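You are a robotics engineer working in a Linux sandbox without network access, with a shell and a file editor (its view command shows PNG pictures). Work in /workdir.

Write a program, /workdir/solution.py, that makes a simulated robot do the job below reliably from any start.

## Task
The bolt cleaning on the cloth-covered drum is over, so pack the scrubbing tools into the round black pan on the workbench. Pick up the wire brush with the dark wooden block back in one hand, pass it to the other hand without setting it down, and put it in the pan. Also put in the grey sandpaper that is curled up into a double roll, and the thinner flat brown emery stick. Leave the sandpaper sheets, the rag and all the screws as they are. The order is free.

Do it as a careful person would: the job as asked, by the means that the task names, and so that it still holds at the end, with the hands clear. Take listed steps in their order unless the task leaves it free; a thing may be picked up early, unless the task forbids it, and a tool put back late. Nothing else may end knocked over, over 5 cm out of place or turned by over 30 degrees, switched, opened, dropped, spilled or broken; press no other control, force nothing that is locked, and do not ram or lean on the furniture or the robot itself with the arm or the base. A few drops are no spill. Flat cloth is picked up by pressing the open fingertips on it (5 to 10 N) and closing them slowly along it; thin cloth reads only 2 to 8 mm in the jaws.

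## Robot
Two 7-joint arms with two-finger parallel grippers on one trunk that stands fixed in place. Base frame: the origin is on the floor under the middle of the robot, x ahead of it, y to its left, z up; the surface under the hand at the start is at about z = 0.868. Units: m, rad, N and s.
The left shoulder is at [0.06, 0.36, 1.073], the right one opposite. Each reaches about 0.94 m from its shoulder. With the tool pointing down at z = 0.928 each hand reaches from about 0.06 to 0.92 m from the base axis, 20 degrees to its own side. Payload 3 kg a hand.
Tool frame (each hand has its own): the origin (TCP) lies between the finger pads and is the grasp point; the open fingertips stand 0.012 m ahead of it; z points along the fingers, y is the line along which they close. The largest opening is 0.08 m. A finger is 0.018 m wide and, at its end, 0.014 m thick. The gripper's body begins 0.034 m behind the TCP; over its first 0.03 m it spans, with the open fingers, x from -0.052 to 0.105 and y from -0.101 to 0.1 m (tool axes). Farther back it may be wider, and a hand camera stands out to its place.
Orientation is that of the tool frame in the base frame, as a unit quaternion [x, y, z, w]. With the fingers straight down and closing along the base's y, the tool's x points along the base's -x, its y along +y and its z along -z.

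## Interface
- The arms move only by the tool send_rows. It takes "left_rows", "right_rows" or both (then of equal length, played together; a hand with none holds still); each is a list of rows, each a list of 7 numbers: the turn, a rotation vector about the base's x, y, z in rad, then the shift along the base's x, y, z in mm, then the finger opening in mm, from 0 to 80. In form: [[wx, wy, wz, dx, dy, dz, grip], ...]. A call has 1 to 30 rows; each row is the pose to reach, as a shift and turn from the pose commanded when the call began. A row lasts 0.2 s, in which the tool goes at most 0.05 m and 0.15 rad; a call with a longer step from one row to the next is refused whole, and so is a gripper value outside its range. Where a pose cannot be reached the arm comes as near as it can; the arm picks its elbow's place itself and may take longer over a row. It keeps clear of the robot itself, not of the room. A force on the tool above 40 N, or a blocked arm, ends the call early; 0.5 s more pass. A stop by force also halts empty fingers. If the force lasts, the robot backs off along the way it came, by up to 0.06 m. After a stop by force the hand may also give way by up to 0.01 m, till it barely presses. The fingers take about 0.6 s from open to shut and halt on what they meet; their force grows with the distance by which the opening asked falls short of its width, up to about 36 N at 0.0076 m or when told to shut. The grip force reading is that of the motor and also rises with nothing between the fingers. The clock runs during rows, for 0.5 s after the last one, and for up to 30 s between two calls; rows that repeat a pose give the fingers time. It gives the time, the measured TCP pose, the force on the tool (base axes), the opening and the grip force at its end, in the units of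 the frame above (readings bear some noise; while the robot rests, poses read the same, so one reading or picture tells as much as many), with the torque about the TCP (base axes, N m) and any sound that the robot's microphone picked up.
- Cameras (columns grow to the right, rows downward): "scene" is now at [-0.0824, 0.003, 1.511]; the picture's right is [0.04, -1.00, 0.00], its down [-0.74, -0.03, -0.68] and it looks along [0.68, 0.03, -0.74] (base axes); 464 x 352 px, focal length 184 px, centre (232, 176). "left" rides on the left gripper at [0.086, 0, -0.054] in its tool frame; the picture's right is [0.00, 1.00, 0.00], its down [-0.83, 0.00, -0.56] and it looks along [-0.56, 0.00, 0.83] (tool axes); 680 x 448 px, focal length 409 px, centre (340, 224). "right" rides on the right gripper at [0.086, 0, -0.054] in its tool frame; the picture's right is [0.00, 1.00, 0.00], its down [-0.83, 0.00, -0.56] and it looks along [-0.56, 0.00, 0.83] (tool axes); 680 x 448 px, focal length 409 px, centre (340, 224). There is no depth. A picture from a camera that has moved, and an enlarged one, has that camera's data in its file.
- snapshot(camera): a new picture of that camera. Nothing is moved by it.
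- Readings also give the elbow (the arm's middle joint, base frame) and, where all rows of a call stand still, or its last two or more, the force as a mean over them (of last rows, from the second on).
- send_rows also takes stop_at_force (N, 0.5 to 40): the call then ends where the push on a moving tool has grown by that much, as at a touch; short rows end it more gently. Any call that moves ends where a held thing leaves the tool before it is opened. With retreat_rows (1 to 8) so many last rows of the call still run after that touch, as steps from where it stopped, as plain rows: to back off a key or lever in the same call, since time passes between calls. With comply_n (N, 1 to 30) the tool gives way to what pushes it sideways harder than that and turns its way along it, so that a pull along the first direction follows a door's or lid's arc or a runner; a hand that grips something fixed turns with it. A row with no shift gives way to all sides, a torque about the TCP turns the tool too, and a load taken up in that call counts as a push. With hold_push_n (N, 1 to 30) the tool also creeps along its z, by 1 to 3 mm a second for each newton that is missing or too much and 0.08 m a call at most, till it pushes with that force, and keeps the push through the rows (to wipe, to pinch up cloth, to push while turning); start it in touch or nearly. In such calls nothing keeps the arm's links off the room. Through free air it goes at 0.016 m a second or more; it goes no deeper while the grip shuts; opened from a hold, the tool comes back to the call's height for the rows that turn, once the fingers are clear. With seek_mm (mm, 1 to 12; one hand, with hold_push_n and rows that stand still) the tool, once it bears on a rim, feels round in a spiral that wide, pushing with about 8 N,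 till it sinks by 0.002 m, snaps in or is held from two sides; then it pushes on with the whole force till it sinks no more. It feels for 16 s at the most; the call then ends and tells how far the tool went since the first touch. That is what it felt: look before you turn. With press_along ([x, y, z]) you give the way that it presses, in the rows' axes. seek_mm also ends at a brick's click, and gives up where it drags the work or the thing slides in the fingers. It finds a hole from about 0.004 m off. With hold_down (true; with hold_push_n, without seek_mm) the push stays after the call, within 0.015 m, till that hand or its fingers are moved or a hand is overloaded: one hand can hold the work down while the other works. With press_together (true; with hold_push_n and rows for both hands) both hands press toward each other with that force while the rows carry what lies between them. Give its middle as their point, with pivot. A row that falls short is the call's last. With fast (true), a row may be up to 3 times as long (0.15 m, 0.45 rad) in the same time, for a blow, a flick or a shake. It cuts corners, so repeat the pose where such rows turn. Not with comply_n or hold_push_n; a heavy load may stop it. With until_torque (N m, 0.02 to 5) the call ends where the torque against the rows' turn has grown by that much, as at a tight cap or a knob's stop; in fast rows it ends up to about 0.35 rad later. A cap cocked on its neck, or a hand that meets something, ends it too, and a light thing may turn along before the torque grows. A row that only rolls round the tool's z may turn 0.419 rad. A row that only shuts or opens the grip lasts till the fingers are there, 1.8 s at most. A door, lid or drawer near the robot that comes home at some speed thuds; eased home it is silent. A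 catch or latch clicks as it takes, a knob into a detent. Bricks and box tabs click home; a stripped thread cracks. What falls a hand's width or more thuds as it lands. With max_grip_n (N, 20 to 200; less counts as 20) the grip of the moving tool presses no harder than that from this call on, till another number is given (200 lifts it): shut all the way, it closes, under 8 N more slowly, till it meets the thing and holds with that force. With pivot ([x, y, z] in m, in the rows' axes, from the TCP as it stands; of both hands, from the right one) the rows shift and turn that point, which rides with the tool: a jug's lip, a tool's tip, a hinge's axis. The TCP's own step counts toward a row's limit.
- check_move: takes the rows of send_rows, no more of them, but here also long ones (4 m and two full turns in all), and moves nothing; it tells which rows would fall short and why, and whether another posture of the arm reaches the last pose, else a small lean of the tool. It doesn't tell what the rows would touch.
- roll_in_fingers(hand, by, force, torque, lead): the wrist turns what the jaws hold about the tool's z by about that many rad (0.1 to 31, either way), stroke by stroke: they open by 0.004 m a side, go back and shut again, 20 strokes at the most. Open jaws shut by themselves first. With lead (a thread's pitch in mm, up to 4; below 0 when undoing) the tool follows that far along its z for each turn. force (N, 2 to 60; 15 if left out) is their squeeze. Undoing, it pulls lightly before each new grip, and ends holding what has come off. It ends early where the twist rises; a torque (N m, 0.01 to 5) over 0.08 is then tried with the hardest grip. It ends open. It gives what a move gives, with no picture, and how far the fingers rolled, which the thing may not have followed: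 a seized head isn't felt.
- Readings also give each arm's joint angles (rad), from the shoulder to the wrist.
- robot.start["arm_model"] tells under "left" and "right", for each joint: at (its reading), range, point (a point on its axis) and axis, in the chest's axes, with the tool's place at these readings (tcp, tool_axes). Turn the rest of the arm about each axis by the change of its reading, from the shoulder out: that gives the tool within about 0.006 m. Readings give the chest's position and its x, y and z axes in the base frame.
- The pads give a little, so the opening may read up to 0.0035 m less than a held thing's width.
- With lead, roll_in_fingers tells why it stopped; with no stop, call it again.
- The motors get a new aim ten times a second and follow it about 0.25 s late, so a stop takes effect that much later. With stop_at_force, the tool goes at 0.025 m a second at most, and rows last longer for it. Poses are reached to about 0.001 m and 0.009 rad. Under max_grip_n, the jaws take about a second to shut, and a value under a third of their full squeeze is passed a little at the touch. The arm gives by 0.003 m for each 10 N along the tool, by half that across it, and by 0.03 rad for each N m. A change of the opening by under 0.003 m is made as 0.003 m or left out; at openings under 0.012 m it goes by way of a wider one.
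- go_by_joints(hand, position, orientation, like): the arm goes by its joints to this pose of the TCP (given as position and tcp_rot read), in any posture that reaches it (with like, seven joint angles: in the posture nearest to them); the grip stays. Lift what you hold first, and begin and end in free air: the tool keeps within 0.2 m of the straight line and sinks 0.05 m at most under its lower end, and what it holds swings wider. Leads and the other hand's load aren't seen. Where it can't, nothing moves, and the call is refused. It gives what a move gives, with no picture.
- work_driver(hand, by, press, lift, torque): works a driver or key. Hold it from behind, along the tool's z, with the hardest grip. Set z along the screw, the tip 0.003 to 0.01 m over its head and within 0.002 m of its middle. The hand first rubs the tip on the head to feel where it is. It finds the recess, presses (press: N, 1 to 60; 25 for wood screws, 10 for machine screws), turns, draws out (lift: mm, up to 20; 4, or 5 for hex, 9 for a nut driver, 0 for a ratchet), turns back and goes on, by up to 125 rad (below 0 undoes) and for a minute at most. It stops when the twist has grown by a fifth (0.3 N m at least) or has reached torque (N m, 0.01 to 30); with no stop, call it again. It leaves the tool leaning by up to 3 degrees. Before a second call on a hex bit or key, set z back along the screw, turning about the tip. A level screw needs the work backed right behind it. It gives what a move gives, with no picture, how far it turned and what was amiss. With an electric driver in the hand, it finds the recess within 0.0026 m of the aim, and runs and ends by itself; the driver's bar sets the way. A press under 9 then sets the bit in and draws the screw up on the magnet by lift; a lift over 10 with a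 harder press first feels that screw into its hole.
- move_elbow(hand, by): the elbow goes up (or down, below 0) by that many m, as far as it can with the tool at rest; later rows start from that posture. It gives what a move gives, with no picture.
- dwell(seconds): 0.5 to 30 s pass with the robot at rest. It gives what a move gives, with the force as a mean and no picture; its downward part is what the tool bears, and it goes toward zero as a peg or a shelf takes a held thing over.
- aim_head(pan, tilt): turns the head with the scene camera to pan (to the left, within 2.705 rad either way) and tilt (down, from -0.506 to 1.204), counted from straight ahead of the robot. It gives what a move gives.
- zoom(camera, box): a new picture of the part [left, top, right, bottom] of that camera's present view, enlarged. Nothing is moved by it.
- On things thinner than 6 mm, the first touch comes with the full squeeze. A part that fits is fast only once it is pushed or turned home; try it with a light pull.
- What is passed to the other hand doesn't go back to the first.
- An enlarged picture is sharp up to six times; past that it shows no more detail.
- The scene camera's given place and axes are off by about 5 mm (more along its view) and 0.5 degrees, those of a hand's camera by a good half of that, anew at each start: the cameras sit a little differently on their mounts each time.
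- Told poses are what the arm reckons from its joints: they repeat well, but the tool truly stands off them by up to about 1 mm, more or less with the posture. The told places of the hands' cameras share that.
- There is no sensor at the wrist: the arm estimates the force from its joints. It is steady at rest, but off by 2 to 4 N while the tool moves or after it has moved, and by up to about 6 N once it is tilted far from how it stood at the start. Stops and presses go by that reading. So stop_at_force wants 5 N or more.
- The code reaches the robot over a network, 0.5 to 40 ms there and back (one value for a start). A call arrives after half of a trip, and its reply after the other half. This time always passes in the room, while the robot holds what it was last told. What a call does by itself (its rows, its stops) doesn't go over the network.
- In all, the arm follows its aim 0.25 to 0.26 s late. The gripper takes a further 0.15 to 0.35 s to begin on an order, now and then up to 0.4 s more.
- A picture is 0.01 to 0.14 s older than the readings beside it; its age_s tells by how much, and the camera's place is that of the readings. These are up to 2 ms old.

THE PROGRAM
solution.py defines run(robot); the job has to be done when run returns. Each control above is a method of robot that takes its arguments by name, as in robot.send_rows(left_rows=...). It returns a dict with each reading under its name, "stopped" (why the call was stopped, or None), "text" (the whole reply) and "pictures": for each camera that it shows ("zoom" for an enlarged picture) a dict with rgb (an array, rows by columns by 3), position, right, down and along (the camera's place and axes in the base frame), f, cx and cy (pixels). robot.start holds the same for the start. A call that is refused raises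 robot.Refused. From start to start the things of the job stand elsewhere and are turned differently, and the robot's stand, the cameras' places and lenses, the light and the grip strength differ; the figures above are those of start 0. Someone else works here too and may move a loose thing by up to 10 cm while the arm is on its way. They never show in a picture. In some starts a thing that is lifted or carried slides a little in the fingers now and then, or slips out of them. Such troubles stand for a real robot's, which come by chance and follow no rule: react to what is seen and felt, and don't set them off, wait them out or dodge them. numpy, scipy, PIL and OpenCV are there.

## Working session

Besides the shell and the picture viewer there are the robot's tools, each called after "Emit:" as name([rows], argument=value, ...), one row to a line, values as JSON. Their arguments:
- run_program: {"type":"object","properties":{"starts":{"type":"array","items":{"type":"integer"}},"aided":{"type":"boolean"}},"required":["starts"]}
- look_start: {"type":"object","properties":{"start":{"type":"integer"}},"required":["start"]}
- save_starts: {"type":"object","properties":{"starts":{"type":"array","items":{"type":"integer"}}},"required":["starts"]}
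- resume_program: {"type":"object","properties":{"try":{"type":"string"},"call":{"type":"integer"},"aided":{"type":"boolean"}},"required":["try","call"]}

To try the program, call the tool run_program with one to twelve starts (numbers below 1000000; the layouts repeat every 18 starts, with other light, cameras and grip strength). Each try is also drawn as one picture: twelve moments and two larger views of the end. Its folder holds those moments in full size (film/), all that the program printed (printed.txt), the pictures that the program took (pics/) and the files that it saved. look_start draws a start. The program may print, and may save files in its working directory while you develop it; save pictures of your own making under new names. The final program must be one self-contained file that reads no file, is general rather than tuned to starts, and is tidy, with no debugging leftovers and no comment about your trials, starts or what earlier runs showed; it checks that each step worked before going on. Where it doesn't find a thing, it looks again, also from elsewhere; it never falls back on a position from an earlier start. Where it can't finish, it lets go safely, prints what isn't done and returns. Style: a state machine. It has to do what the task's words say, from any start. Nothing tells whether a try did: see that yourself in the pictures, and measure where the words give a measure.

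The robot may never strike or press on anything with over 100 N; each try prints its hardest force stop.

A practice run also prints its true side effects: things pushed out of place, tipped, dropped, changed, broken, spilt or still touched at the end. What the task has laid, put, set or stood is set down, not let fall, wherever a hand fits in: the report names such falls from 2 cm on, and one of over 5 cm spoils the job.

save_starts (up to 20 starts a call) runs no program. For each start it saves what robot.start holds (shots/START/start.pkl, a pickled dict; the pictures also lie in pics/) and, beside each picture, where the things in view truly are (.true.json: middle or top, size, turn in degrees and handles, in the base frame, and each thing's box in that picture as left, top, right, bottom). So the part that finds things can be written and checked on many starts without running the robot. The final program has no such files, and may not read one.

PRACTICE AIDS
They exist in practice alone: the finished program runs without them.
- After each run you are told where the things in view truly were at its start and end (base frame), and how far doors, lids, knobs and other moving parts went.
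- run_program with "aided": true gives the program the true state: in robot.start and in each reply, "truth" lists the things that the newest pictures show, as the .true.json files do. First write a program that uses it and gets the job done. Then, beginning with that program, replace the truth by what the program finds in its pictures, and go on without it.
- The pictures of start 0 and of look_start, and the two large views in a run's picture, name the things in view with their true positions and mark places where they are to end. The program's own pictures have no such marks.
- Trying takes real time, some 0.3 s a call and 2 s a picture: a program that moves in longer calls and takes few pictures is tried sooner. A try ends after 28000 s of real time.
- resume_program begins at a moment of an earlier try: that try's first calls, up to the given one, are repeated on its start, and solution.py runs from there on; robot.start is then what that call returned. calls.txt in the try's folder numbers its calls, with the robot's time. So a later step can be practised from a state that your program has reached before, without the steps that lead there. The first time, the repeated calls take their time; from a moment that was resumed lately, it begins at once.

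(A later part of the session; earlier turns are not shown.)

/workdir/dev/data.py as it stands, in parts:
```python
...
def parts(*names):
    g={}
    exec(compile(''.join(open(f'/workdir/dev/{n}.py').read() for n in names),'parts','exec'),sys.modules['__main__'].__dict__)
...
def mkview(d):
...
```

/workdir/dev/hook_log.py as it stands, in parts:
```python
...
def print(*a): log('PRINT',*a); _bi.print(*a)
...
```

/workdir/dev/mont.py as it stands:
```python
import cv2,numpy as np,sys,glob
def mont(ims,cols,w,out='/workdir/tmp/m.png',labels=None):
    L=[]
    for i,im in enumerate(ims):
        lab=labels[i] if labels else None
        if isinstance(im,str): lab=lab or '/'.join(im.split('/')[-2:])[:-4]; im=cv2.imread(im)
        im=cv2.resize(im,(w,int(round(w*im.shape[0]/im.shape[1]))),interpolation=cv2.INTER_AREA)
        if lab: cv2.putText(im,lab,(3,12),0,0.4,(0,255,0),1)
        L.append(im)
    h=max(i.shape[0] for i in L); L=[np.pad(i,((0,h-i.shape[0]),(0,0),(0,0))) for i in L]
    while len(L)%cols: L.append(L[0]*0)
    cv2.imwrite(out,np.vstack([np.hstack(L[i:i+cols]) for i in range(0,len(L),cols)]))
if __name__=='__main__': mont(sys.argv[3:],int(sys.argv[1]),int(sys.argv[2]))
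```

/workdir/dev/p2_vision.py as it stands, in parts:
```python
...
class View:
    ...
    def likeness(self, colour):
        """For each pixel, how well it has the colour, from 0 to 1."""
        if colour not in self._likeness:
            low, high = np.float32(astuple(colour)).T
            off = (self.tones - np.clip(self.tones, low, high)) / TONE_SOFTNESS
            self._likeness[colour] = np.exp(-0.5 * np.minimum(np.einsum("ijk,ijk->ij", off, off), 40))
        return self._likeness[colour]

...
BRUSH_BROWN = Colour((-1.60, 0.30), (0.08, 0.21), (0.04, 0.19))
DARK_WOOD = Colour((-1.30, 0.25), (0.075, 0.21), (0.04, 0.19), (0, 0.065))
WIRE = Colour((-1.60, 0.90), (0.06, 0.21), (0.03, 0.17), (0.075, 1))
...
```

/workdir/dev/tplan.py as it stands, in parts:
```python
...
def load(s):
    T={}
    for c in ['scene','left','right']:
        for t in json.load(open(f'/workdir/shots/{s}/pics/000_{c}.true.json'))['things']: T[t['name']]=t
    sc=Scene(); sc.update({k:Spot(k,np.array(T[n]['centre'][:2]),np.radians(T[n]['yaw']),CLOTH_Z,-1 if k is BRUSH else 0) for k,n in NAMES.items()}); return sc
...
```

Emit:
run_program(starts=[324,325,326,327,328,329], aided=true)

```text
start 324: the program ran to its end; ended at 194 s after 104 calls; force stops 0; side effects: none; picture: runs/025_start324/film.png
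truly, at the start (base frame, m): wire brush middle [0.696, -0.099, 0.893], turned 2.0 degrees; black drain pan middle [0.775, 0.176, 0.901], turned -111.0 degrees; curled sandpaper roll middle [0.538, 0.002, 0.877], turned 177.0 degrees; rolled emery stick middle [0.685, 0.011, 0.874], turned 176.0 degrees; square screw tub middle [0.576, -0.332, 0.898], turned 92.0 degrees; long bolt middle [0.675, -0.326, 0.874], turned 22.0 degrees; worn grey sandpaper middle [0.632, -0.203, 0.869], its own corners [[0.705, -0.208, 0.869], [0.682, -0.146, 0.869], [0.567, -0.202, 0.869], [0.576, -0.256, 0.869]], 100% lying open; grey sandpaper strip middle [0.718, -0.277, 0.869], its own corners [[0.778, -0.283, 0.874], [0.755, -0.235, 0.869], [0.658, -0.273, 0.869], [0.68, -0.316, 0.869]], 100% lying open; tan sandpaper strip middle [0.728, -0.3, 0.869], its own corners [[0.766, -0.301, 0.872], [0.761, -0.271, 0.869], [0.686, -0.3, 0.869], [0.697, -0.33, 0.869]], 100% lying open; grey polishing rag middle [0.581, -0.15, 0.881], its own corners [[0.593, -0.208, 0.871], [0.637, -0.134, 0.875], [0.532, -0.129, 0.873], [0.549, -0.187, 0.878]], 99% lying open; printed cover cloth middle [0.535, -0.18, 0.87], its own corners [[0.752, -0.395, 0.868], [0.771, 0.009, 0.869], [0.3, 0.014, 0.825], [0.335, -0.407, 0.834]], 95% lying open; orange fine sandpaper middle [0.521, -0.163, 0.872], its own corners [[0.564, -0.196, 0.869], [0.554, -0.113, 0.869], [0.491, -0.112, 0.888], [0.513, -0.245, 0.872]], 100% lying open; grease tin lid middle [0.667, 0.459, 0.889], turned 87.0 degrees; cast alloy bracket middle [0.579, -0.105, 0.878], turned 145.0 degrees; grease tin middle [0.667, 0.459, 0.878], turned 87.0 degrees; yellow paper scrap middle [0.584, -0.073, 0.869], its own corners [[0.587, -0.088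, 0.869], [0.6, -0.074, 0.869], [0.578, -0.059, 0.869], [0.57, -0.071, 0.869]], 100% lying open
truly, at the end (base frame, m): wire brush middle [0.758, 0.172, 0.897], turned -1.0 degrees; black drain pan middle [0.76, 0.175, 0.901], turned -115.0 degrees; curled sandpaper roll middle [0.751, 0.129, 0.881], turned 172.0 degrees; rolled emery stick middle [0.767, 0.23, 0.877], turned 170.0 degrees; grease tin lid middle [0.667, 0.459, 0.889], turned 87.0 degrees; polish tin lid middle [0.689, 0.583, 0.889], turned 87.0 degrees; grease tin middle [0.667, 0.459, 0.878], turned 87.0 degrees; polish tin middle [0.689, 0.583, 0.878], turned 87.0 degrees; square screw tub middle [0.576, -0.332, 0.898], turned 92.0 degrees; nylon chain guide middle [0.77, 0.441, 0.877], turned 167.0 degrees; long bolt middle [0.675, -0.326, 0.874], turned 22.0 degrees; steel wash pan middle [0.768, 0.713, 0.898], turned 87.0 degrees; tan sandpaper strip middle [0.728, -0.3, 0.869], its own corners [[0.766, -0.301, 0.872], [0.761, -0.271, 0.869], [0.686, -0.3, 0.869], [0.697, -0.33, 0.869]], 100% lying open; grey sandpaper strip middle [0.718, -0.277, 0.869], its own corners [[0.778, -0.282, 0.874], [0.755, -0.235, 0.869], [0.658, -0.273, 0.869], [0.68, -0.316, 0.869]], 100% lying open; alloy brake lever middle [0.884, 0.528, 0.874], turned 95.0 degrees; worn grey sandpaper middle [0.632, -0.203, 0.869], its own corners [[0.704, -0.208, 0.869], [0.682, -0.146, 0.869], [0.566, -0.202, 0.869], [0.575, -0.256, 0.869]], 100% lying open
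carry: the wire brush left the left hand
The emery stick is in the pan.
The sandpaper roll is in the pan.
The wire brush is in the pan.

start 325: the program ran to its end; ended at 269 s after 165 calls; force stops 0; side effects: wire brush was dropped, not set down; wire brush was let fall 7 cm into its place; picture: runs/025_start325/film.png
truly, at the start (base frame, m): wire brush middle [0.731, -0.246, 0.893], turned 6.0 degrees; black drain pan middle [0.84, 0.109, 0.901], turned 85.0 degrees; curled sandpaper roll middle [0.511, -0.16, 0.878], turned -56.0 degrees; rolled emery stick middle [0.713, -0.137, 0.874], turned 180.0 degrees; grease tin lid middle [0.665, 0.309, 0.889], turned 90.0 degrees; grey polishing rag middle [0.619, -0.304, 0.881], its own corners [[0.635, -0.362, 0.871], [0.675, -0.285, 0.875], [0.569, -0.287, 0.873], [0.59, -0.344, 0.878]], 99% lying open; hex bolt middle [0.535, -0.384, 0.872], turned 39.0 degrees; pan head screw middle [0.545, -0.406, 0.872], turned 45.0 degrees; orange fine sandpaper middle [0.561, -0.322, 0.872], its own corners [[0.606, -0.352, 0.869], [0.59, -0.269, 0.869], [0.527, -0.273, 0.888], [0.558, -0.404, 0.872]], 100% lying open; long bolt middle [0.526, -0.39, 0.872], turned -149.0 degrees; printed cover cloth middle [0.575, -0.338, 0.87], its own corners [[0.806, -0.538, 0.868], [0.798, -0.134, 0.869], [0.328, -0.159, 0.826], [0.391, -0.577, 0.834]], 95% lying open; grease tin middle [0.665, 0.309, 0.878], turned 90.0 degrees; square screw tub middle [0.626, -0.486, 0.898], turned 95.0 degrees; threaded rod middle [0.601, -0.32, 0.871], turned 23.0 degrees; clip nut middle [0.543, -0.425, 0.871], turned 138.0 degrees; pan head screw middle [0.527, -0.426, 0.872], turned 157.0 degrees
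truly, at the end (base frame, m): wire brush middle [0.717, -0.176, 0.901], turned 2.0 degrees; black drain pan middle [0.84, 0.107, 0.901], turned 85.0 degrees; curled sandpaper roll middle [0.829, 0.062, 0.881], turned -15.0 degrees; rolled emery stick middle [0.852, 0.162, 0.877], turned 165.0 degrees; square screw tub middle [0.627, -0.486, 0.898], turned 96.0 degrees; polish tin lid middle [0.68, 0.434, 0.889], turned 90.0 degrees; pan head screw middle [0.53, -0.444, 0.872], turned 131.0 degrees; clip nut middle [0.543, -0.425, 0.871], turned 138.0 degrees; pan head screw middle [0.527, -0.426, 0.872], turned 157.0 degrees; pan head screw middle [0.523, -0.419, 0.875], turned 99.0 degrees; polish tin middle [0.68, 0.434, 0.878], turned 90.0 degrees; pan head screw middle [0.545, -0.406, 0.872], turned 45.0 degrees; long bolt middle [0.526, -0.39, 0.872], turned -148.0 degrees; hex bolt middle [0.535, -0.384, 0.872], turned 39.0 degrees; steel wash pan middle [0.749, 0.569, 0.898], turned 90.0 degrees; long bolt middle [0.725, -0.473, 0.874], turned 26.0 degrees
show: the wire brush left the right hand
approach: the wire brush is not where it was seen
approach: the wire brush is not where it was seen
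approach: the wire brush is not where it was seen
approach: the wire brush is not where it was seen
The emery stick is in the pan.
The sandpaper roll is in the pan.
Not done: the wire brush is not in the pan.
Not done: the wire brush was not passed to the other hand.

start 326: the program ran to its end; ended at 180 s after 101 calls; force stops 0; side effects: wire brush was dropped, not set down; wire brush was let fall 8 cm into its place; picture: runs/025_start326/film.png
truly, at the start (base frame, m): wire brush middle [0.663, -0.147, 0.893], turned 7.0 degrees; black drain pan middle [0.614, 0.216, 0.901], turned 94.0 degrees; curled sandpaper roll middle [0.436, -0.048, 0.878], turned 166.0 degrees; rolled emery stick middle [0.642, -0.038, 0.874], turned -179.0 degrees; grey polishing rag middle [0.552, -0.207, 0.881], its own corners [[0.569, -0.265, 0.871], [0.607, -0.187, 0.875], [0.501, -0.191, 0.873], [0.523, -0.247, 0.878]], 99% lying open; orange fine sandpaper middle [0.494, -0.226, 0.872], its own corners [[0.54, -0.255, 0.869], [0.522, -0.173, 0.869], [0.459, -0.178, 0.888], [0.493, -0.308, 0.872]], 100% lying open; threaded rod middle [0.535, -0.223, 0.871], turned 24.0 degrees; printed cover cloth middle [0.509, -0.242, 0.87], its own corners [[0.744, -0.437, 0.868], [0.728, -0.033, 0.869], [0.258, -0.068, 0.826], [0.329, -0.485, 0.834]], 95% lying open; cast alloy bracket middle [0.546, -0.163, 0.878], turned 149.0 degrees; flange bolt middle [0.506, -0.163, 0.874], turned 167.0 degrees; hex bolt middle [0.469, -0.289, 0.872], turned 41.0 degrees; long bolt middle [0.46, -0.295, 0.872], turned -147.0 degrees; pan head screw middle [0.48, -0.311, 0.872], turned 46.0 degrees; pan head screw middle [0.459, -0.324, 0.875], turned 100.0 degrees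; grease tin lid middle [0.586, 0.406, 0.889], turned 91.0 degrees; clip nut middle [0.479, -0.33, 0.871], turned 139.0 degrees
truly, at the end (base frame, m): wire brush middle [0.615, 0.224, 0.898], turned 2.0 degrees; black drain pan middle [0.615, 0.214, 0.901], turned 93.0 degrees; curled sandpaper roll middle [0.607, 0.164, 0.885], turned 171.0 degrees; rolled emery stick middle [0.617, 0.271, 0.877], turned 174.0 degrees; polish tin lid middle [0.597, 0.532, 0.889], turned 91.0 degrees; grease tin lid middle [0.586, 0.406, 0.889], turned 91.0 degrees; square screw tub middle [0.563, -0.389, 0.898], turned 97.0 degrees; grease tin middle [0.586, 0.406, 0.878], turned 91.0 degrees; steel wash pan middle [0.664, 0.669, 0.898], turned 91.0 degrees; nylon chain guide middle [0.69, 0.397, 0.877], turned 171.0 degrees; long bolt middle [0.661, -0.374, 0.874], turned 27.0 degrees; alloy brake lever middle [0.796, 0.494, 0.874], turned 99.0 degrees; tan sandpaper strip middle [0.711, -0.345, 0.869], its own corners [[0.749, -0.342, 0.872], [0.742, -0.312, 0.869], [0.67, -0.348, 0.869], [0.684, -0.377, 0.869]], 100% lying open; grey sandpaper strip middle [0.7, -0.322, 0.869], its own corners [[0.76, -0.323, 0.874], [0.733, -0.277, 0.869], [0.639, -0.324, 0.869], [0.666, -0.365, 0.869]], 100% lying open; worn grey sandpaper middle [0.608, -0.256, 0.869], its own corners [[0.68, -0.255, 0.869], [0.653, -0.195, 0.869], [0.542, -0.26, 0.869], [0.556, -0.314, 0.869]], 100% lying open; printed cover cloth middle [0.509, -0.242, 0.87], its own corners [[0.744, -0.437, 0.868], [0.728, -0.033, 0.869], [0.259, -0.069, 0.826], [0.329, -0.485, 0.834]], 95% lying open
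set_down: the wire brush left the left hand
The emery stick is in the pan.
The sandpaper roll is in the pan.
The wire brush is in the pan.

start 327: the program ran to its end; ended at 382 s after 214 calls; force stops 0; side effects: wire brush was dropped, not set down; wire brush was let fall 9 cm into its place; picture: runs/025_start327/film.png
truly, at the start (base frame, m): wire brush middle [0.872, -0.07, 0.893], turned 48.0 degrees; black drain pan middle [0.706, 0.23, 0.901], turned 22.0 degrees; curled sandpaper roll middle [0.68, -0.156, 0.877], turned 26.0 degrees; rolled emery stick middle [0.785, -0.001, 0.874], turned -138.0 degrees; grease tin lid middle [0.452, 0.298, 0.889], turned 132.0 degrees; fairing screw middle [0.581, -0.223, 0.875], turned 136.0 degrees; grease tin middle [0.452, 0.298, 0.878], turned 132.0 degrees; fairing screw middle [0.62, -0.238, 0.876], turned 132.0 degrees; nylon chain guide middle [0.537, 0.359, 0.877], turned -148.0 degrees; polish tin lid middle [0.379, 0.401, 0.889], turned 132.0 degrees; polish tin middle [0.379, 0.401, 0.878], turned 132.0 degrees; flange bolt middle [0.764, -0.185, 0.874], turned -152.0 degrees; cast alloy bracket middle [0.795, -0.159, 0.878], turned -170.0 degrees; brake pad pin middle [0.691, -0.373, 0.872], turned -160.0 degrees; yellow paper scrap middle [0.775, -0.133, 0.869], its own corners [[0.788, -0.141, 0.869], [0.787, -0.122, 0.869], [0.761, -0.128, 0.869], [0.764, -0.141, 0.869]], 100% lying open; orange fine sandpaper middle [0.796, -0.24, 0.872], its own corners [[0.85, -0.233, 0.869], [0.782, -0.182, 0.869], [0.738, -0.227, 0.888], [0.849, -0.303, 0.872]], 100% lying open
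truly, at the end (base frame, m): wire brush middle [0.807, -0.009, 0.901], turned 18.0 degrees; black drain pan middle [0.706, 0.23, 0.901], turned 22.0 degrees; curled sandpaper roll middle [0.714, 0.272, 0.885], turned -11.0 degrees; rolled emery stick middle [0.717, 0.283, 0.877], turned 171.0 degrees; alloy brake lever middle [0.554, 0.502, 0.874], turned 140.0 degrees; round engine cover middle [0.67, 0.552, 0.877], turned 152.0 degrees; nylon chain guide middle [0.537, 0.359, 0.877], turned -148.0 degrees; fairing screw middle [0.72, -0.439, 0.874], turned -98.0 degrees; flange bolt middle [0.746, -0.441, 0.874], turned -82.0 degrees; brake pad pin middle [0.691, -0.373, 0.872], turned -160.0 degrees; fairing screw middle [0.719, -0.387, 0.875], turned 131.0 degrees; pan head screw middle [0.748, -0.425, 0.872], turned -17.0 degrees; fairing screw middle [0.735, -0.4, 0.876], turned 139.0 degrees; flange bolt middle [0.748, -0.413, 0.874], turned -60.0 degrees; flange bolt middle [0.772, -0.447, 0.873], turned 35.0 degrees; flange bolt middle [0.747, -0.392, 0.874], turned 167.0 degrees
show: the wire brush left the right hand
approach: the wire brush is not where it was seen
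approach: the wire brush is not where it was seen
approach: the wire brush is not where it was seen
approach: the wire brush is not where it was seen
approach: the wire brush is not where it was seen
approach: the wire brush is not where it was seen
approach: the wire brush is not where it was seen
approach: the wire brush is not where it was seen
approach: the wire brush is not where it was seen
The emery stick is in the pan.
The sandpaper roll is in the pan.
Not done: the wire brush is not in the pan.
Not done: the wire brush was not passed to the other hand.

start 328: the program ran to its end; ended at 188 s after 108 calls; force stops 0; side effects: wire brush was dropped, not set down; wire brush was let fall 15 cm into its place; picture: runs/025_start328/film.png
truly, at the start (base frame, m): wire brush middle [0.674, -0.21, 0.893], turned 5.0 degrees; black drain pan middle [0.761, 0.082, 0.901], turned 40.0 degrees; curled sandpaper roll middle [0.38, -0.227, 0.877], turned 148.0 degrees; rolled emery stick middle [0.658, -0.1, 0.874], turned 179.0 degrees; grey polishing rag middle [0.561, -0.266, 0.881], its own corners [[0.576, -0.324, 0.871], [0.617, -0.248, 0.875], [0.511, -0.248, 0.873], [0.531, -0.305, 0.878]], 99% lying open; orange fine sandpaper middle [0.502, -0.282, 0.872], its own corners [[0.547, -0.313, 0.869], [0.532, -0.23, 0.869], [0.47, -0.233, 0.888], [0.498, -0.364, 0.872]], 100% lying open; threaded rod middle [0.543, -0.281, 0.871], turned 22.0 degrees; cast alloy bracket middle [0.557, -0.222, 0.878], turned 147.0 degrees; printed cover cloth middle [0.517, -0.299, 0.87], its own corners [[0.744, -0.503, 0.868], [0.744, -0.099, 0.869], [0.274, -0.116, 0.826], [0.328, -0.534, 0.834]], 95% lying open; flange bolt middle [0.517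, -0.22, 0.874], turned 165.0 degrees; hex bolt middle [0.475, -0.344, 0.872], turned 38.0 degrees; grease tin lid middle [0.619, 0.346, 0.889], turned 89.0 degrees; long bolt middle [0.466, -0.35, 0.872], turned -150.0 degrees; pan head screw middle [0.485, -0.367, 0.872], turned 44.0 degrees; worn grey sandpaper middle [0.615, -0.317, 0.869], its own corners [[0.688, -0.319, 0.869], [0.663, -0.257, 0.869], [0.55, -0.318, 0.869], [0.561, -0.373, 0.869]], 100% lying open; yellow paper scrap middle [0.561, -0.19, 0.869], its own corners [[0.565, -0.204, 0.869], [0.577, -0.19, 0.869], [0.554, -0.176, 0.869], [0.547, -0.188, 0.869]], 100% lying open
truly, at the end (base frame, m): wire brush middle [0.681, -0.034, 0.901], turned -36.0 degrees; black drain pan middle [0.766, 0.092, 0.901], turned 40.0 degrees; curled sandpaper roll middle [0.774, 0.134, 0.884], turned 168.0 degrees; rolled emery stick middle [0.779, 0.145, 0.877], turned 167.0 degrees; polish tin lid middle [0.636, 0.471, 0.889], turned 89.0 degrees; square screw tub middle [0.565, -0.448, 0.898], turned 94.0 degrees; polish tin middle [0.636, 0.471, 0.878], turned 89.0 degrees; long bolt middle [0.664, -0.437, 0.874], turned 25.0 degrees; steel wash pan middle [0.708, 0.605, 0.898], turned 89.0 degrees; grease tin lid middle [0.619, 0.346, 0.889], turned 89.0 degrees; grease tin middle [0.619, 0.346, 0.878], turned 89.0 degrees; tan sandpaper strip middle [0.715, -0.41, 0.869], its own corners [[0.753, -0.408, 0.872], [0.747, -0.378, 0.869], [0.674, -0.411, 0.869], [0.686, -0.441, 0.869]], 100% lying open; grey sandpaper strip middle [0.704, -0.387, 0.869], its own corners [[0.764, -0.39, 0.874], [0.74, -0.343, 0.869], [0.644, -0.386, 0.869], [0.669, -0.428, 0.869]], 100% lying open; worn grey sandpaper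 middle [0.615, -0.317, 0.869], its own corners [[0.688, -0.319, 0.869], [0.663, -0.257, 0.869], [0.55, -0.318, 0.869], [0.561, -0.373, 0.869]], 100% lying open; nylon chain guide middle [0.723, 0.333, 0.877], turned 169.0 degrees; printed cover cloth middle [0.517, -0.299, 0.87], its own corners [[0.744, -0.503, 0.868], [0.746, -0.097, 0.872], [0.273, -0.115, 0.826], [0.328, -0.535, 0.834]], 95% lying open
pass: the wire brush left the right hand
The emery stick is in the pan.
The sandpaper roll is in the pan.
Not done: the wire brush is not in the pan.
Not done: the wire brush was not passed to the other hand.

start 329: the program ran to its end; ended at 169 s after 95 calls; force stops 0; side effects: none; picture: runs/025_start329/film.png
truly, at the start (base frame, m): wire brush middle [0.727, -0.128, 0.893], turned 12.0 degrees; black drain pan middle [0.677, 0.207, 0.901], turned 180.0 degrees; curled sandpaper roll middle [0.574, -0.029, 0.878], turned 87.0 degrees; rolled emery stick middle [0.698, -0.021, 0.874], turned -175.0 degrees; grey polishing rag middle [0.622, -0.197, 0.881], its own corners [[0.644, -0.253, 0.871], [0.675, -0.172, 0.875], [0.57, -0.185, 0.873], [0.597, -0.239, 0.878]], 99% lying open; cast alloy bracket middle [0.613, -0.154, 0.878], turned 154.0 degrees; threaded rod middle [0.606, -0.215, 0.871], turned 29.0 degrees; orange fine sandpaper middle [0.565, -0.22, 0.872], its own corners [[0.614, -0.246, 0.869], [0.589, -0.165, 0.869], [0.527, -0.175, 0.888], [0.571, -0.303, 0.872]], 100% lying open; printed cover cloth middle [0.582, -0.235, 0.87], its own corners [[0.832, -0.411, 0.868], [0.783, -0.009, 0.869], [0.318, -0.083, 0.825], [0.423, -0.492, 0.834]], 95% lying open; worn grey sandpaper middle [0.682, -0.241, 0.869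], its own corners [[0.754, -0.234, 0.869], [0.722, -0.176, 0.869], [0.617, -0.251, 0.869], [0.635, -0.303, 0.869]], 100% lying open; yellow paper scrap middle [0.612, -0.121, 0.869], its own corners [[0.618, -0.135, 0.869], [0.628, -0.12, 0.869], [0.604, -0.109, 0.869], [0.598, -0.122, 0.869]], 100% lying open; square screw tub middle [0.648, -0.378, 0.898], turned 101.0 degrees; grey sandpaper strip middle [0.778, -0.3, 0.869], its own corners [[0.838, -0.295, 0.874], [0.808, -0.252, 0.869], [0.719, -0.306, 0.869], [0.748, -0.345, 0.869]], 100% lying open; long bolt middle [0.745, -0.355, 0.874], turned 32.0 degrees; tan sandpaper strip middle [0.792, -0.321, 0.869], its own corners [[0.83, -0.315, 0.872], [0.82, -0.286, 0.869], [0.751, -0.328, 0.869], [0.767, -0.356, 0.869]], 100% lying open; grease tin lid middle [0.605, 0.417, 0.889], turned 96.0 degrees
truly, at the end (base frame, m): wire brush middle [0.678, 0.215, 0.898], turned -13.0 degrees; black drain pan middle [0.676, 0.207, 0.901], turned 179.0 degrees; curled sandpaper roll middle [0.662, 0.162, 0.88], turned 166.0 degrees; rolled emery stick middle [0.684, 0.253, 0.877], turned 166.0 degrees; polish tin lid middle [0.607, 0.543, 0.889], turned 96.0 degrees; polish tin middle [0.607, 0.543, 0.878], turned 96.0 degrees; grease tin lid middle [0.605, 0.417, 0.889], turned 96.0 degrees; grease tin middle [0.605, 0.417, 0.878], turned 96.0 degrees; square screw tub middle [0.648, -0.378, 0.898], turned 101.0 degrees; flange bolt middle [0.533, -0.397, 0.873], turned 45.0 degrees; steel wash pan middle [0.662, 0.685, 0.898], turned 96.0 degrees; nylon chain guide middle [0.71, 0.417, 0.877], turned 176.0 degrees; pan head screw middle [0.547, -0.346, 0.872], turned 137.0 degrees; pan head screw middle [0.543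, -0.328, 0.872], turned 163.0 degrees; clip nut middle [0.559, -0.325, 0.871], turned 144.0 degrees; long bolt middle [0.517, -0.329, 0.872], turned -93.0 degrees
show: the wire brush left the right hand
The emery stick is in the pan.
The sandpaper roll is in the pan.
The wire brush is in the pan.
```

```bash
cd /workdir && for s in 324 325 326 327 328 329; do echo == $s; sed -n '/INJECT/,$p' runs/025_start$s/log.txt | grep -v "inhand\| n[0-9]* \|match [ebs]\|SEE [ebs]" | head -26 | cut -c1-150; done
```

```text
== 324
INJECT drop wire brush CARRY at [-0.064 -0.179  0.187]
      TEXT ['heard: thud']
PRINT carry: the wire brush left the left hand
STATE RECOVER wire brush
STATE CHOOSE wire brush
  #80 PIC v19_CHOOSE_r
      match wire brush [ 0.642 -0.078] b 0 0.84 0.86 -> 0.81
    SEE wire brush [ 0.642  -0.0782] yaw 8 b 0 err [1. 1.]
STATE APPROACH wire brush
  #83 PIC v20_APPROACH_l
      match wire brush [ 0.642 -0.079] b 0 0.97 1.00 -> 0.97
      match wire brush [ 0.642 -0.079] b 0 0.97 1.00 -> 0.97
    SEE wire brush [ 0.6421 -0.0788] yaw 8 b 0 err [1. 0.]
  #85 PIC v21_APPROACH_l
      match wire brush [ 0.642 -0.078] b 0 0.96 0.83 -> 0.93
      match wire brush [ 0.641 -0.079] b 0 0.95 0.83 -> 0.92
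    SEE wire brush [ 0.6418 -0.0782] yaw 8 b 0 err [1. 1.]
STATE GRASP wire brush
   grasp left [ 0.6418 -0.0782  0.906 ] along 0 pitch -0 sign 1 open 75 cost 3.0 lean 0 head 0.0
STATE LIFT wire brush
STATE SHOW wire brush
  #93 PIC v22_SHOW_r
    MEASURE wire brush  [-19.  -0.   6.] 1
STATE CARRY wire brush
  #96 PIC v23_CARRY_l
    PANCHECK 0.57 0.55 [1. 1.]
== 325
INJECT drop wire brush SHOW at [-0.099 -0.346  0.119]
PRINT show: the wire brush left the right hand
STATE RECOVER wire brush
STATE CHOOSE wire brush
  #64 PIC v16_CHOOSE_r
      match wire brush [ 0.719 -0.176] b 0 0.65 1.00 -> 0.65
    SEE wire brush [ 0.7193 -0.1759] yaw 4 b 0 err [2. 0.]
STATE APPROACH wire brush
  #66 PIC v17_APPROACH_r
      match wire brush [ 0.727 -0.174] b 0 0.59 1.00 -> 0.59
    SEE wire brush [ 0.7272 -0.1739] yaw 2 b 0 err [10.  2.]
  #68 PIC v18_APPROACH_r
      match wire brush [ 0.735 -0.174] b 0 0.49 1.00 -> -1.00
PRINT approach: the wire brush is not where it was seen
STATE RECOVER wire brush
STATE CHOOSE wire brush
  #71 PIC v19_CHOOSE_r
      match wire brush [ 0.723 -0.175] b 0 0.53 1.00 -> -1.00
  #73 PIC v20_CHOOSE_r
      match wire brush [ 0.835 -0.215] b -1 0.44 0.28 -> -1.00
  #75 PIC v21_CHOOSE_r
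  #77 PIC v22_CHOOSE_r
      match wire brush [ 0.719 -0.172] b 0 0.60 1.00 -> -1.00
  #79 PIC v23_CHOOSE_r
      match wire brush [ 0.726 -0.174] b 0 0.50 1.00 -> -1.00
  #81 PIC v24_CHOOSE_r
== 326
INJECT drop wire brush SET_DOWN at [ 0.014 -0.004  0.125]
   MOVED curled sandpaper roll [0.608, 0.17, 0.881] 174.0 -> [0.606, 0.165, 0.886] 171.0 tilt 50
PRINT set_down: the wire brush left the left hand
STATE RECOVER wire brush
STATE CHOOSE wire brush
  #77 PIC v19_CHOOSE_l
      match wire brush [0.611 0.199] b 1 0.68 1.00 -> 0.68
    SEE wire brush [0.6113 0.1986] yaw 173 b 1 err [-2. -3.]
STATE APPROACH wire brush
  #80 PIC v20_APPROACH_l
      match wire brush [0.614 0.201] b 1 0.79 1.00 -> 0.79
      match wire brush [0.615 0.2  ] b 1 0.79 1.00 -> 0.79
    SEE wire brush [0.6145 0.2003] yaw 172 b 1 err [ 2. -2.]
  #82 PIC v21_APPROACH_l
      match wire brush [0.612 0.2  ] b 1 0.81 0.89 -> 0.79
      match wire brush [0.609 0.2  ] b 1 0.81 0.90 -> 0.79
    SEE wire brush [0.6087 0.1999] yaw 173 b 1 err [-4. -2.]
STATE GRASP wire brush
   grasp left [0.6087 0.1999 0.909 ] along -0 pitch -0 sign -1 open 75 cost 2.9 lean 0 head 0.0
STATE LIFT wire brush
STATE SHOW wire brush
  #90 PIC v22_SHOW_r
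    MEASURE wire brush  [-3.  0. -1.] 1
STATE CARRY wire brush
  #93 PIC v23_CARRY_l
    PANCHECK 0.89 0.33 [-5. -2.]
== 327
INJECT drop wire brush SHOW at [ 0.103 -0.3    0.136]
      TEXT ['heard: thud']
   CLOTH top 0.888
PRINT show: the wire brush left the right hand
STATE RECOVER wire brush
STATE CHOOSE wire brush
  #60 PIC v15_CHOOSE_r
      match wire brush [ 0.792 -0.02 ] b 0 0.44 1.00 -> -1.00
  #62 PIC v16_CHOOSE_r
  #64 PIC v17_CHOOSE_r
      match wire brush [ 0.805 -0.002] b 1 0.45 1.00 -> -1.00
  #66 PIC v18_CHOOSE_r
  #69 PIC v19_CHOOSE_l
      match wire brush [ 0.813 -0.009] b 0 0.64 1.00 -> 0.64
    SEE wire brush [ 0.8128 -0.0095] yaw 19 b 0 err [ 6. -0.]
STATE APPROACH wire brush
  #72 PIC v20_APPROACH_r
      match wire brush [ 0.814 -0.005] b 0 0.55 1.00 -> 0.55
    SEE wire brush [ 0.8142 -0.0047] yaw 19 b 0 err [7. 4.]
  #74 PIC v21_APPROACH_r
      match wire brush [ 0.803 -0.009] b 0 0.67 0.84 -> 0.64
    SEE wire brush [ 0.803  -0.0091] yaw 17 b 0 err [-4. -0.]
  #76 PIC v22_APPROACH_r
      match wire brush [ 0.815 -0.005] b 0 0.51 0.85 -> 0.50
    SEE wire brush [ 0.8146 -0.0051] yaw 18 b 0 err [8. 4.]
  #78 PIC v23_APPROACH_r
== 328
INJECT drop wire brush PASS at [-0.136 -0.174  0.198]
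   MOVED black drain pan [0.761, 0.081, 0.901] 40.0 -> [0.766, 0.092, 0.901] 40.0 tilt 0
   MOVED curled sandpaper roll [0.771, 0.126, 0.884] 168.0 -> [0.774, 0.134, 0.884] 168.0 tilt 46
   MOVED rolled emery stick [0.776, 0.138, 0.877] 166.0 -> [0.779, 0.145, 0.877] 167.0 tilt 0
PRINT pass: the wire brush left the right hand
STATE RECOVER wire brush
STATE CHOOSE wire brush
  #69 PIC v17_CHOOSE_r
  #71 PIC v18_CHOOSE_r
      match wire brush [ 0.686 -0.035] b 1 0.54 0.68 -> -1.00
  #73 PIC v19_CHOOSE_r
      match wire brush [ 0.67  -0.038] b 0 0.50 0.84 -> -1.00
  #75 PIC v20_CHOOSE_r
      match wire brush [ 0.685 -0.032] b 1 0.50 0.94 -> -1.00
  #78 PIC v21_CHOOSE_l
      match wire brush [ 0.679 -0.039] b 0 0.51 1.00 -> -1.00
  #81 PIC v22_CHOOSE_r
      match wire brush [ 0.683 -0.034] b 1 0.46 0.98 -> -1.00
  #83 PIC v23_CHOOSE_r
      match wire brush [ 0.672 -0.038] b 0 0.52 0.86 -> -1.00
  #85 PIC v24_CHOOSE_r
      match wire brush [0.208 0.05 ] b 1 0.46 0.35 -> -1.00
  #88 PIC v25_CHOOSE_l
  #90 PIC v26_CHOOSE_l
  #93 PIC v27_CHOOSE_r
  #95 PIC v28_CHOOSE_r
== 329
INJECT drop wire brush SHOW at [ 0.026 -0.216  0.208]
      TEXT ['heard: thud']
PRINT show: the wire brush left the right hand
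STATE RECOVER wire brush
STATE CHOOSE wire brush
  #61 PIC v15_CHOOSE_r
      match wire brush [ 0.698 -0.019] b -1 0.73 1.00 -> 0.73
    SEE wire brush [ 0.6976 -0.0188] yaw 11 b -1 err [4. 0.]
STATE APPROACH wire brush
  #64 PIC v16_APPROACH_r
      match wire brush [ 0.697 -0.019] b -1 0.82 0.98 -> 0.82
      match wire brush [ 0.697 -0.02 ] b -1 0.81 1.00 -> 0.81
    SEE wire brush [ 0.6974 -0.0193] yaw 11 b -1 err [ 3. -0.]
  #66 PIC v17_APPROACH_r
      match wire brush [ 0.695 -0.019] b -1 0.84 0.96 -> 0.83
      match wire brush [ 0.697 -0.018] b -1 0.83 0.95 -> 0.82
    SEE wire brush [ 0.6952 -0.0189] yaw 12 b -1 err [1. 0.]
STATE GRASP wire brush
   grasp right [ 0.7089 -0.016   0.906 ] along 14 pitch -0 sign 1 open 75 cost 1.3 lean 0 head 0.0
STATE LIFT wire brush
STATE SHOW wire brush
  #74 PIC v18_SHOW_l
    MEASURE wire brush  [-4. -0.  7.] -5
STATE PASS wire brush
STATE SHOW wire brush
  #83 PIC v19_SHOW_r
```

```bash
cd /workdir && python3 dev/mont.py 3 560 runs/025_start324/v2[02]*.png runs/025_start325/v1[78]*.png runs/025_start327/v{15,20}*.png runs/025_start328/v{17,21}*.png runs/025_start326/v19*.png; grep "^END" runs/025_start*/log.txt | grep brush; python3 - <<'E'
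import pickle,glob
for f in ['324/v20_APPROACH_l','325/v17_APPROACH_r','326/v19_CHOOSE_l','329/v16_APPROACH_r']:
    print(pickle.load(open(f'/workdir/runs/025_start{f}.pkl','rb'))['truth']['wire brush'])
E
sed -n '/INJECT/,$p' runs/025_start326/log.txt | grep -v "match\|SEE" | sed -n '10,70p' | sed 's/q \[[^]]*\]//' | cut -c1-150
```

```text
{'name': 'wire brush', 'centre': [0.641, -0.079, 0.894], 'size': [0.17, 0.048, 0.051], 'yaw': -172.0, 'tilt': 0, 'foot_top_z': [0.869, 0.92], 'fresh': True}
{'name': 'wire brush', 'centre': [0.717, -0.176, 0.901], 'size': [0.17, 0.048, 0.051], 'yaw': 2.0, 'tilt': 176, 'foot_top_z': [0.869, 0.933], 'fresh': True}
{'name': 'wire brush', 'centre': [0.613, 0.202, 0.898], 'size': [0.17, 0.048, 0.051], 'yaw': 173.0, 'tilt': 80, 'foot_top_z': [0.87, 0.927], 'fresh': True}
{'name': 'wire brush', 'centre': [0.694, -0.019, 0.9], 'size': [0.17, 0.048, 0.051], 'yaw': 10.0, 'tilt': 85, 'foot_top_z': [0.866, 0.933], 'fresh': True}
STATE RECOVER wire brush
  #75 t132.3 l n1 [0.6275, 0.2111, 0.9919]  F [-0.4, -0.1, -0.1] gap 0.0653 0.1 
STATE CHOOSE wire brush
  #76 t133.6 l n4 [0.6412, 0.2091, 1.1438]  F [1.3, 0.5, -1.1] gap 0.08 0.1 
  #77 PIC v19_CHOOSE_l
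STATE APPROACH wire brush
  #78 t140.9 l n30 [0.5665, 0.2051, 1.0458]  F [0.5, 0.0, -0.4] gap 0.08 0.1 
  #79 t141.8 l n2 [0.5621, 0.2055, 1.0396]  F [-0.2, 0.8, -0.5] gap 0.08 0.0 
  #80 PIC v20_APPROACH_l
  #81 t144.5 l n6 [0.6142, 0.2007, 0.9689]  F [0.7, 0.8, -0.4] gap 0.075 0.1 
  #82 PIC v21_APPROACH_l
STATE GRASP wire brush
   grasp left [0.6087 0.1999 0.909 ] along -0 pitch -0 sign -1 open 75 cost 2.9 lean 0 head 0.0
  #83 t148.1 l n12 [0.609, 0.1998, 0.9144]  F [0.2, 0.6, 0.2] gap 0.075 0.1 
  #84 t149.2 l n3 [0.609, 0.1999, 0.9096]  F [0.7, 0.2, 0.4] gap 0.075 0.0 
  #85 t150.8 l n1 [0.609, 0.2004, 0.9096]  F [0.7, 1.2, 2.2] gap 0.0539 28.0 
  #86 t151.7 l n2 [0.609, 0.2004, 0.9096]  F [0.9, 1.1, 2.1] gap 0.0539 29.0 
STATE LIFT wire brush
  #87 t153.3 l n3 [0.6084, 0.1995, 0.9383]  F [-0.3, 0.8, -1.6] gap 0.0522 29.3 
      inhand left [ 3. -2.  0.] tilt 85 dyaw 0 tall 53
  #88 t154.2 l n2 [0.6085, 0.1997, 0.9832]  F [0.4, 0.7, -2.9] gap 0.0522 29.1 
      inhand left [ 3. -2.  0.] tilt 85 dyaw 0 tall 53
STATE SHOW wire brush
  #89 t160.2 l n26 [0.6444, -0.0215, 1.0759]  F [0.7, 0.1, -1.9] gap 0.0522 28.2 
  #89 t160.2 r n26 [0.5948, -0.2115, 1.0627]  F [1.0, -3.3, 3.3] gap 0.08 0.0 
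      inhand left [ 4. -0.  1.] tilt 85 dyaw -0 tall 53
  #90 PIC v22_SHOW_r
    MEASURE wire brush  [-3.  0. -1.] 1
STATE CARRY wire brush
  #91 t163.4 r n13 [0.5802, -0.5205, 1.1586]  F [2.0, 0.3, 0.7] gap 0.08 0.2 
      inhand left [ 2. -1. -0.] tilt 85 dyaw -0 tall 52
  #92 t166.7 l n14 [0.6189, 0.2259, 0.992]  F [0.4, -0.2, -1.5] gap 0.0522 29.2 
      inhand left [ 2. -1.  0.] tilt 85 dyaw -0 tall 54
  #93 PIC v23_CARRY_l
    PANCHECK 0.89 0.33 [-5. -2.]
STATE SET_DOWN wire brush
   placing [0.619  0.2256 0.9103] roll 0 gap 1 cost 1.2
  #94 t167.7 l n2 [0.619, 0.2261, 0.9764]  F [0.6, 0.8, -1.5] gap 0.052 28.6 
      inhand left [ 2. -1. -0.] tilt 85 dyaw -0 tall 54
  #95 t170.6 l n12 [0.619, 0.2254, 0.9178]  F [-0.3, 0.7, -0.9] gap 0.052 28.2 
      inhand left [ 2. -0. -0.] tilt 85 dyaw -0 tall 54
  #96 t172.3 l n7 [0.6194, 0.2249, 0.9115]  F [0.6, 0.8, -0.3] gap 0.052 29.3 STOP stopped in row 6 (left hand): the force on the tool changed by as m
      inhand left [ 2. -1. -0.] tilt 85 dyaw -0 tall 54
  #97 t173.5 l n1 [0.6194, 0.2249, 0.9115]  F [0.7, 0.9, -0.2] gap 0.0661 0.1 
  #98 t174.6 l n3 [0.6185, 0.2253, 0.9829]  F [0.9, 0.5, -1.5] gap 0.0661 0.0 
STATE INSPECT wire brush
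  #99 t176.1 l n5 [0.6667, 0.2187, 1.0594]  F [1.2, -0.2, -0.4] gap 0.08 0.0 
  #100 PIC v24_INSPECT_l
STATE CHOOSE wire brush
STATE FINISH wire brush
  #101 t179.8 l n8 [0.5808, 0.5191, 1.1584]  F [0.2, 0.8, 0.1] gap 0.08 0.1 
PRINT The emery stick is in the pan.
PRINT The sandpaper roll is in the pan.
PRINT The wire brush is in the pan.
```

View /workdir/tmp/m.png

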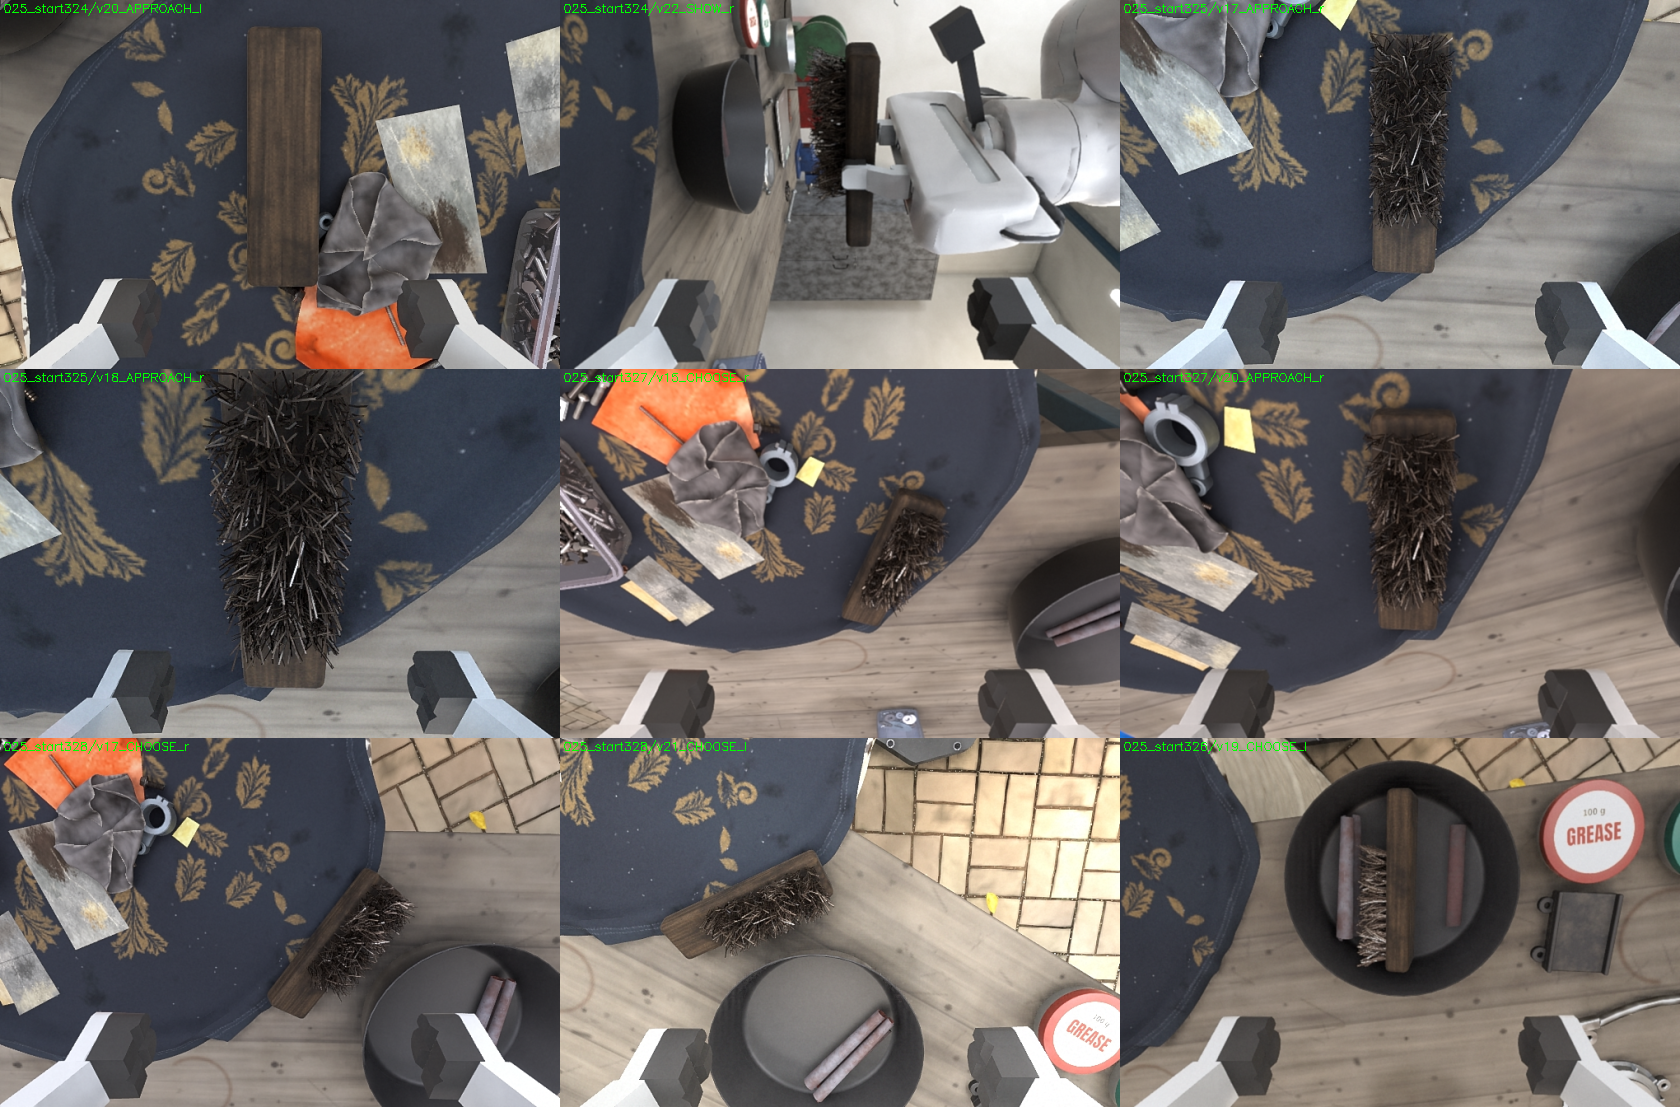

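```bash
cd /workdir && cat dev/show.py dev/tvis.py dev/tvis_rep.py; cat > dev/lk.py <<'E'
import sys; sys.path.insert(0,'/workdir/dev')
from data import *; from mont import mont
parts('p0_head','p1_geo','p2_vision')
ims=[]
for a in sys.argv[1:]:
    d=load(glob.glob(f'/workdir/runs/{a}*.pkl')[0]); v=mkview(d)
    ims+=[d['pic']['rgb'][...,::-1].copy(),np.uint8(255*np.dstack([v.likeness(BRUSH_BROWN),v.likeness(WIRE),v.likeness(DARK_WOOD)])),np.uint8(np.clip(np.dstack([(v.tones[...,0]+2.5)*70,v.tones[...,1]*1000,v.tones[...,2]*1000]),0,255))]
mont(ims,3,480)
E
python3 dev/lk.py 025_start325/v17 025_start325/v18 025_start327/v15 025_start328/v17
```

```text
import sys; sys.path.insert(0,'/workdir/dev')
from data import *; from mont import mont
parts('p0_head','p1_geo','p2_vision')
K={'roll':ROLL,'stick':STICK,'brush':BRUSH,'pan':PAN}; kind=K[sys.argv[1]]
ims=[];labs=[]
for f in sys.argv[2:]:
    d=[x for x in shots() if x['name'].startswith(f)][0] if f[0]=='s' else load(glob.glob('/workdir/runs/'+f+'*.pkl')[0])
    v=mkview(d); im=d['pic']['rgb'][...,::-1].copy()
    ev=sum(v.likeness(c)[...,None]*np.array(k) for (c,_),k in zip(PARTS[kind],((0,130,200),(200,0,200))))+(1-v.visible[...,None])*60; ev=ev.clip(0,255).astype(np.uint8)
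    ms=sorted(matches(v,kind),key=lambda p:-p[0].score)
    for m,s in ms[:1]:
        for _,sol in PARTS[kind]:
            for p in v.project(v.outline(transform(m.pose,sol))[0]):
                for x in(im,ev): cv2.circle(x,tuple(int(round(a)) for a in p),1,(0,255,0),-1)
    ims+=[im,ev]; labs+=[f,' '.join('%.2f/%.2f/%d'%(m.score,m.share,s.bristles) for m,s in ms)]
mont(ims,4,480,labels=labs)
import sys; sys.path.insert(0,'/workdir/dev')
from data import *; import itertools,time,multiprocessing as mp
parts('p0_head','p1_geo','p2_vision'); cv2.setNumThreads(1)
K={'roll':ROLL,'stick':STICK,'brush':BRUSH,'pan':PAN}
def one(d):
    if isinstance(d,str): d=load(d)
    if 'PASS' in d['name'] or 'GRASP' in d['name']: return []
    t0=time.time(); v=mkview(d); rows=[]
    for k,kind in K.items():
        if any(h[0]==kind.name for h in d['holds'].values()): continue
        t=d['truth'].get(N[k]); t1=time.time()
        if t is None: continue
        tp=make_pose([*t['centre'][:2],PAN_RIM_Z if kind is PAN else t['centre'][2]],turn_about('z',np.radians(t['yaw'])))
        vis=v.sample(v.visible,v.outline(transform(tp,PARTS[kind][0][1]))[0][None]).mean()
        ms=[(m.score,m.share,*(tp[:2,:2].T@(s.xy-tp[:2,3])*1000),np.degrees(wrap(s.yaw-np.radians(t['yaw']),2*np.pi if kind is BRUSH else np.pi)),s.bristles,*s.xy) for m,s in matches(v,kind)]
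        pan=d['truth'].get(N['pan']); inp=kind is not PAN and pan is not None and np.linalg.norm(np.subtract(pan['centre'],t['centre'])[:2])<0.09
        rows.append(dict(name=d['name'],k=k,vis=vis,ms=ms,inp=inp,t=time.time()-t1,dist=np.linalg.norm(v.position-tp[:3,3])))
    return rows
if __name__=='__main__':
    with mp.Pool(2) as p: R=[r for rs in p.imap(one,itertools.chain(files(),shots()),8) for r in rs]
    pickle.dump(R,open('/workdir/tmp/tvis.pkl','wb'))
import pickle,numpy as np
R=pickle.load(open('/workdir/tmp/tvis.pkl','rb')); np.set_printoptions(precision=2,suppress=True,linewidth=200)
for k in('roll','stick','brush','pan'):
    rs=[r for r in R if r['k']==k]; tp=[];fp=[];miss=[]
    for r in rs:
        good=[m for m in r['ms'] if abs(m[2])<25 and abs(m[3])<15 and (k=='pan' or abs(m[4])<12)]
        fp+=[(m[0],r['name'],m) for m in r['ms'] if m not in good and m[1]>0.8 and not(good and max(good)[0]>m[0] and np.hypot(m[2],m[3])<90)]
        if r['vis']>0.85 and r['dist']<0.58 and not(r['inp'] and 'INSPECT' not in r['name']):
            if good: tp.append((max(good)[0],r['name'],max(good)))
            else: miss.append((r['name'],round(r['dist'],2)))
    A=np.array([t[2] for t in tp])
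    print('==',k,len(tp),'time %.2f'%np.mean([r['t'] for r in rs]),'score',np.percentile(A[:,0],[0,2,10,50]),'err mean',A[:,2:5].mean(0),'sd',A[:,2:5].std(0),'max',abs(A[:,2:5]).max(0))
    print(' miss',len(miss),miss[:8])
    for t in sorted(tp)[:4]: print(' low',t[1],np.array(t[2]))
    for t in sorted(fp)[::-1][:5]: print(' FP ',t[1],np.array(t[2]))
```

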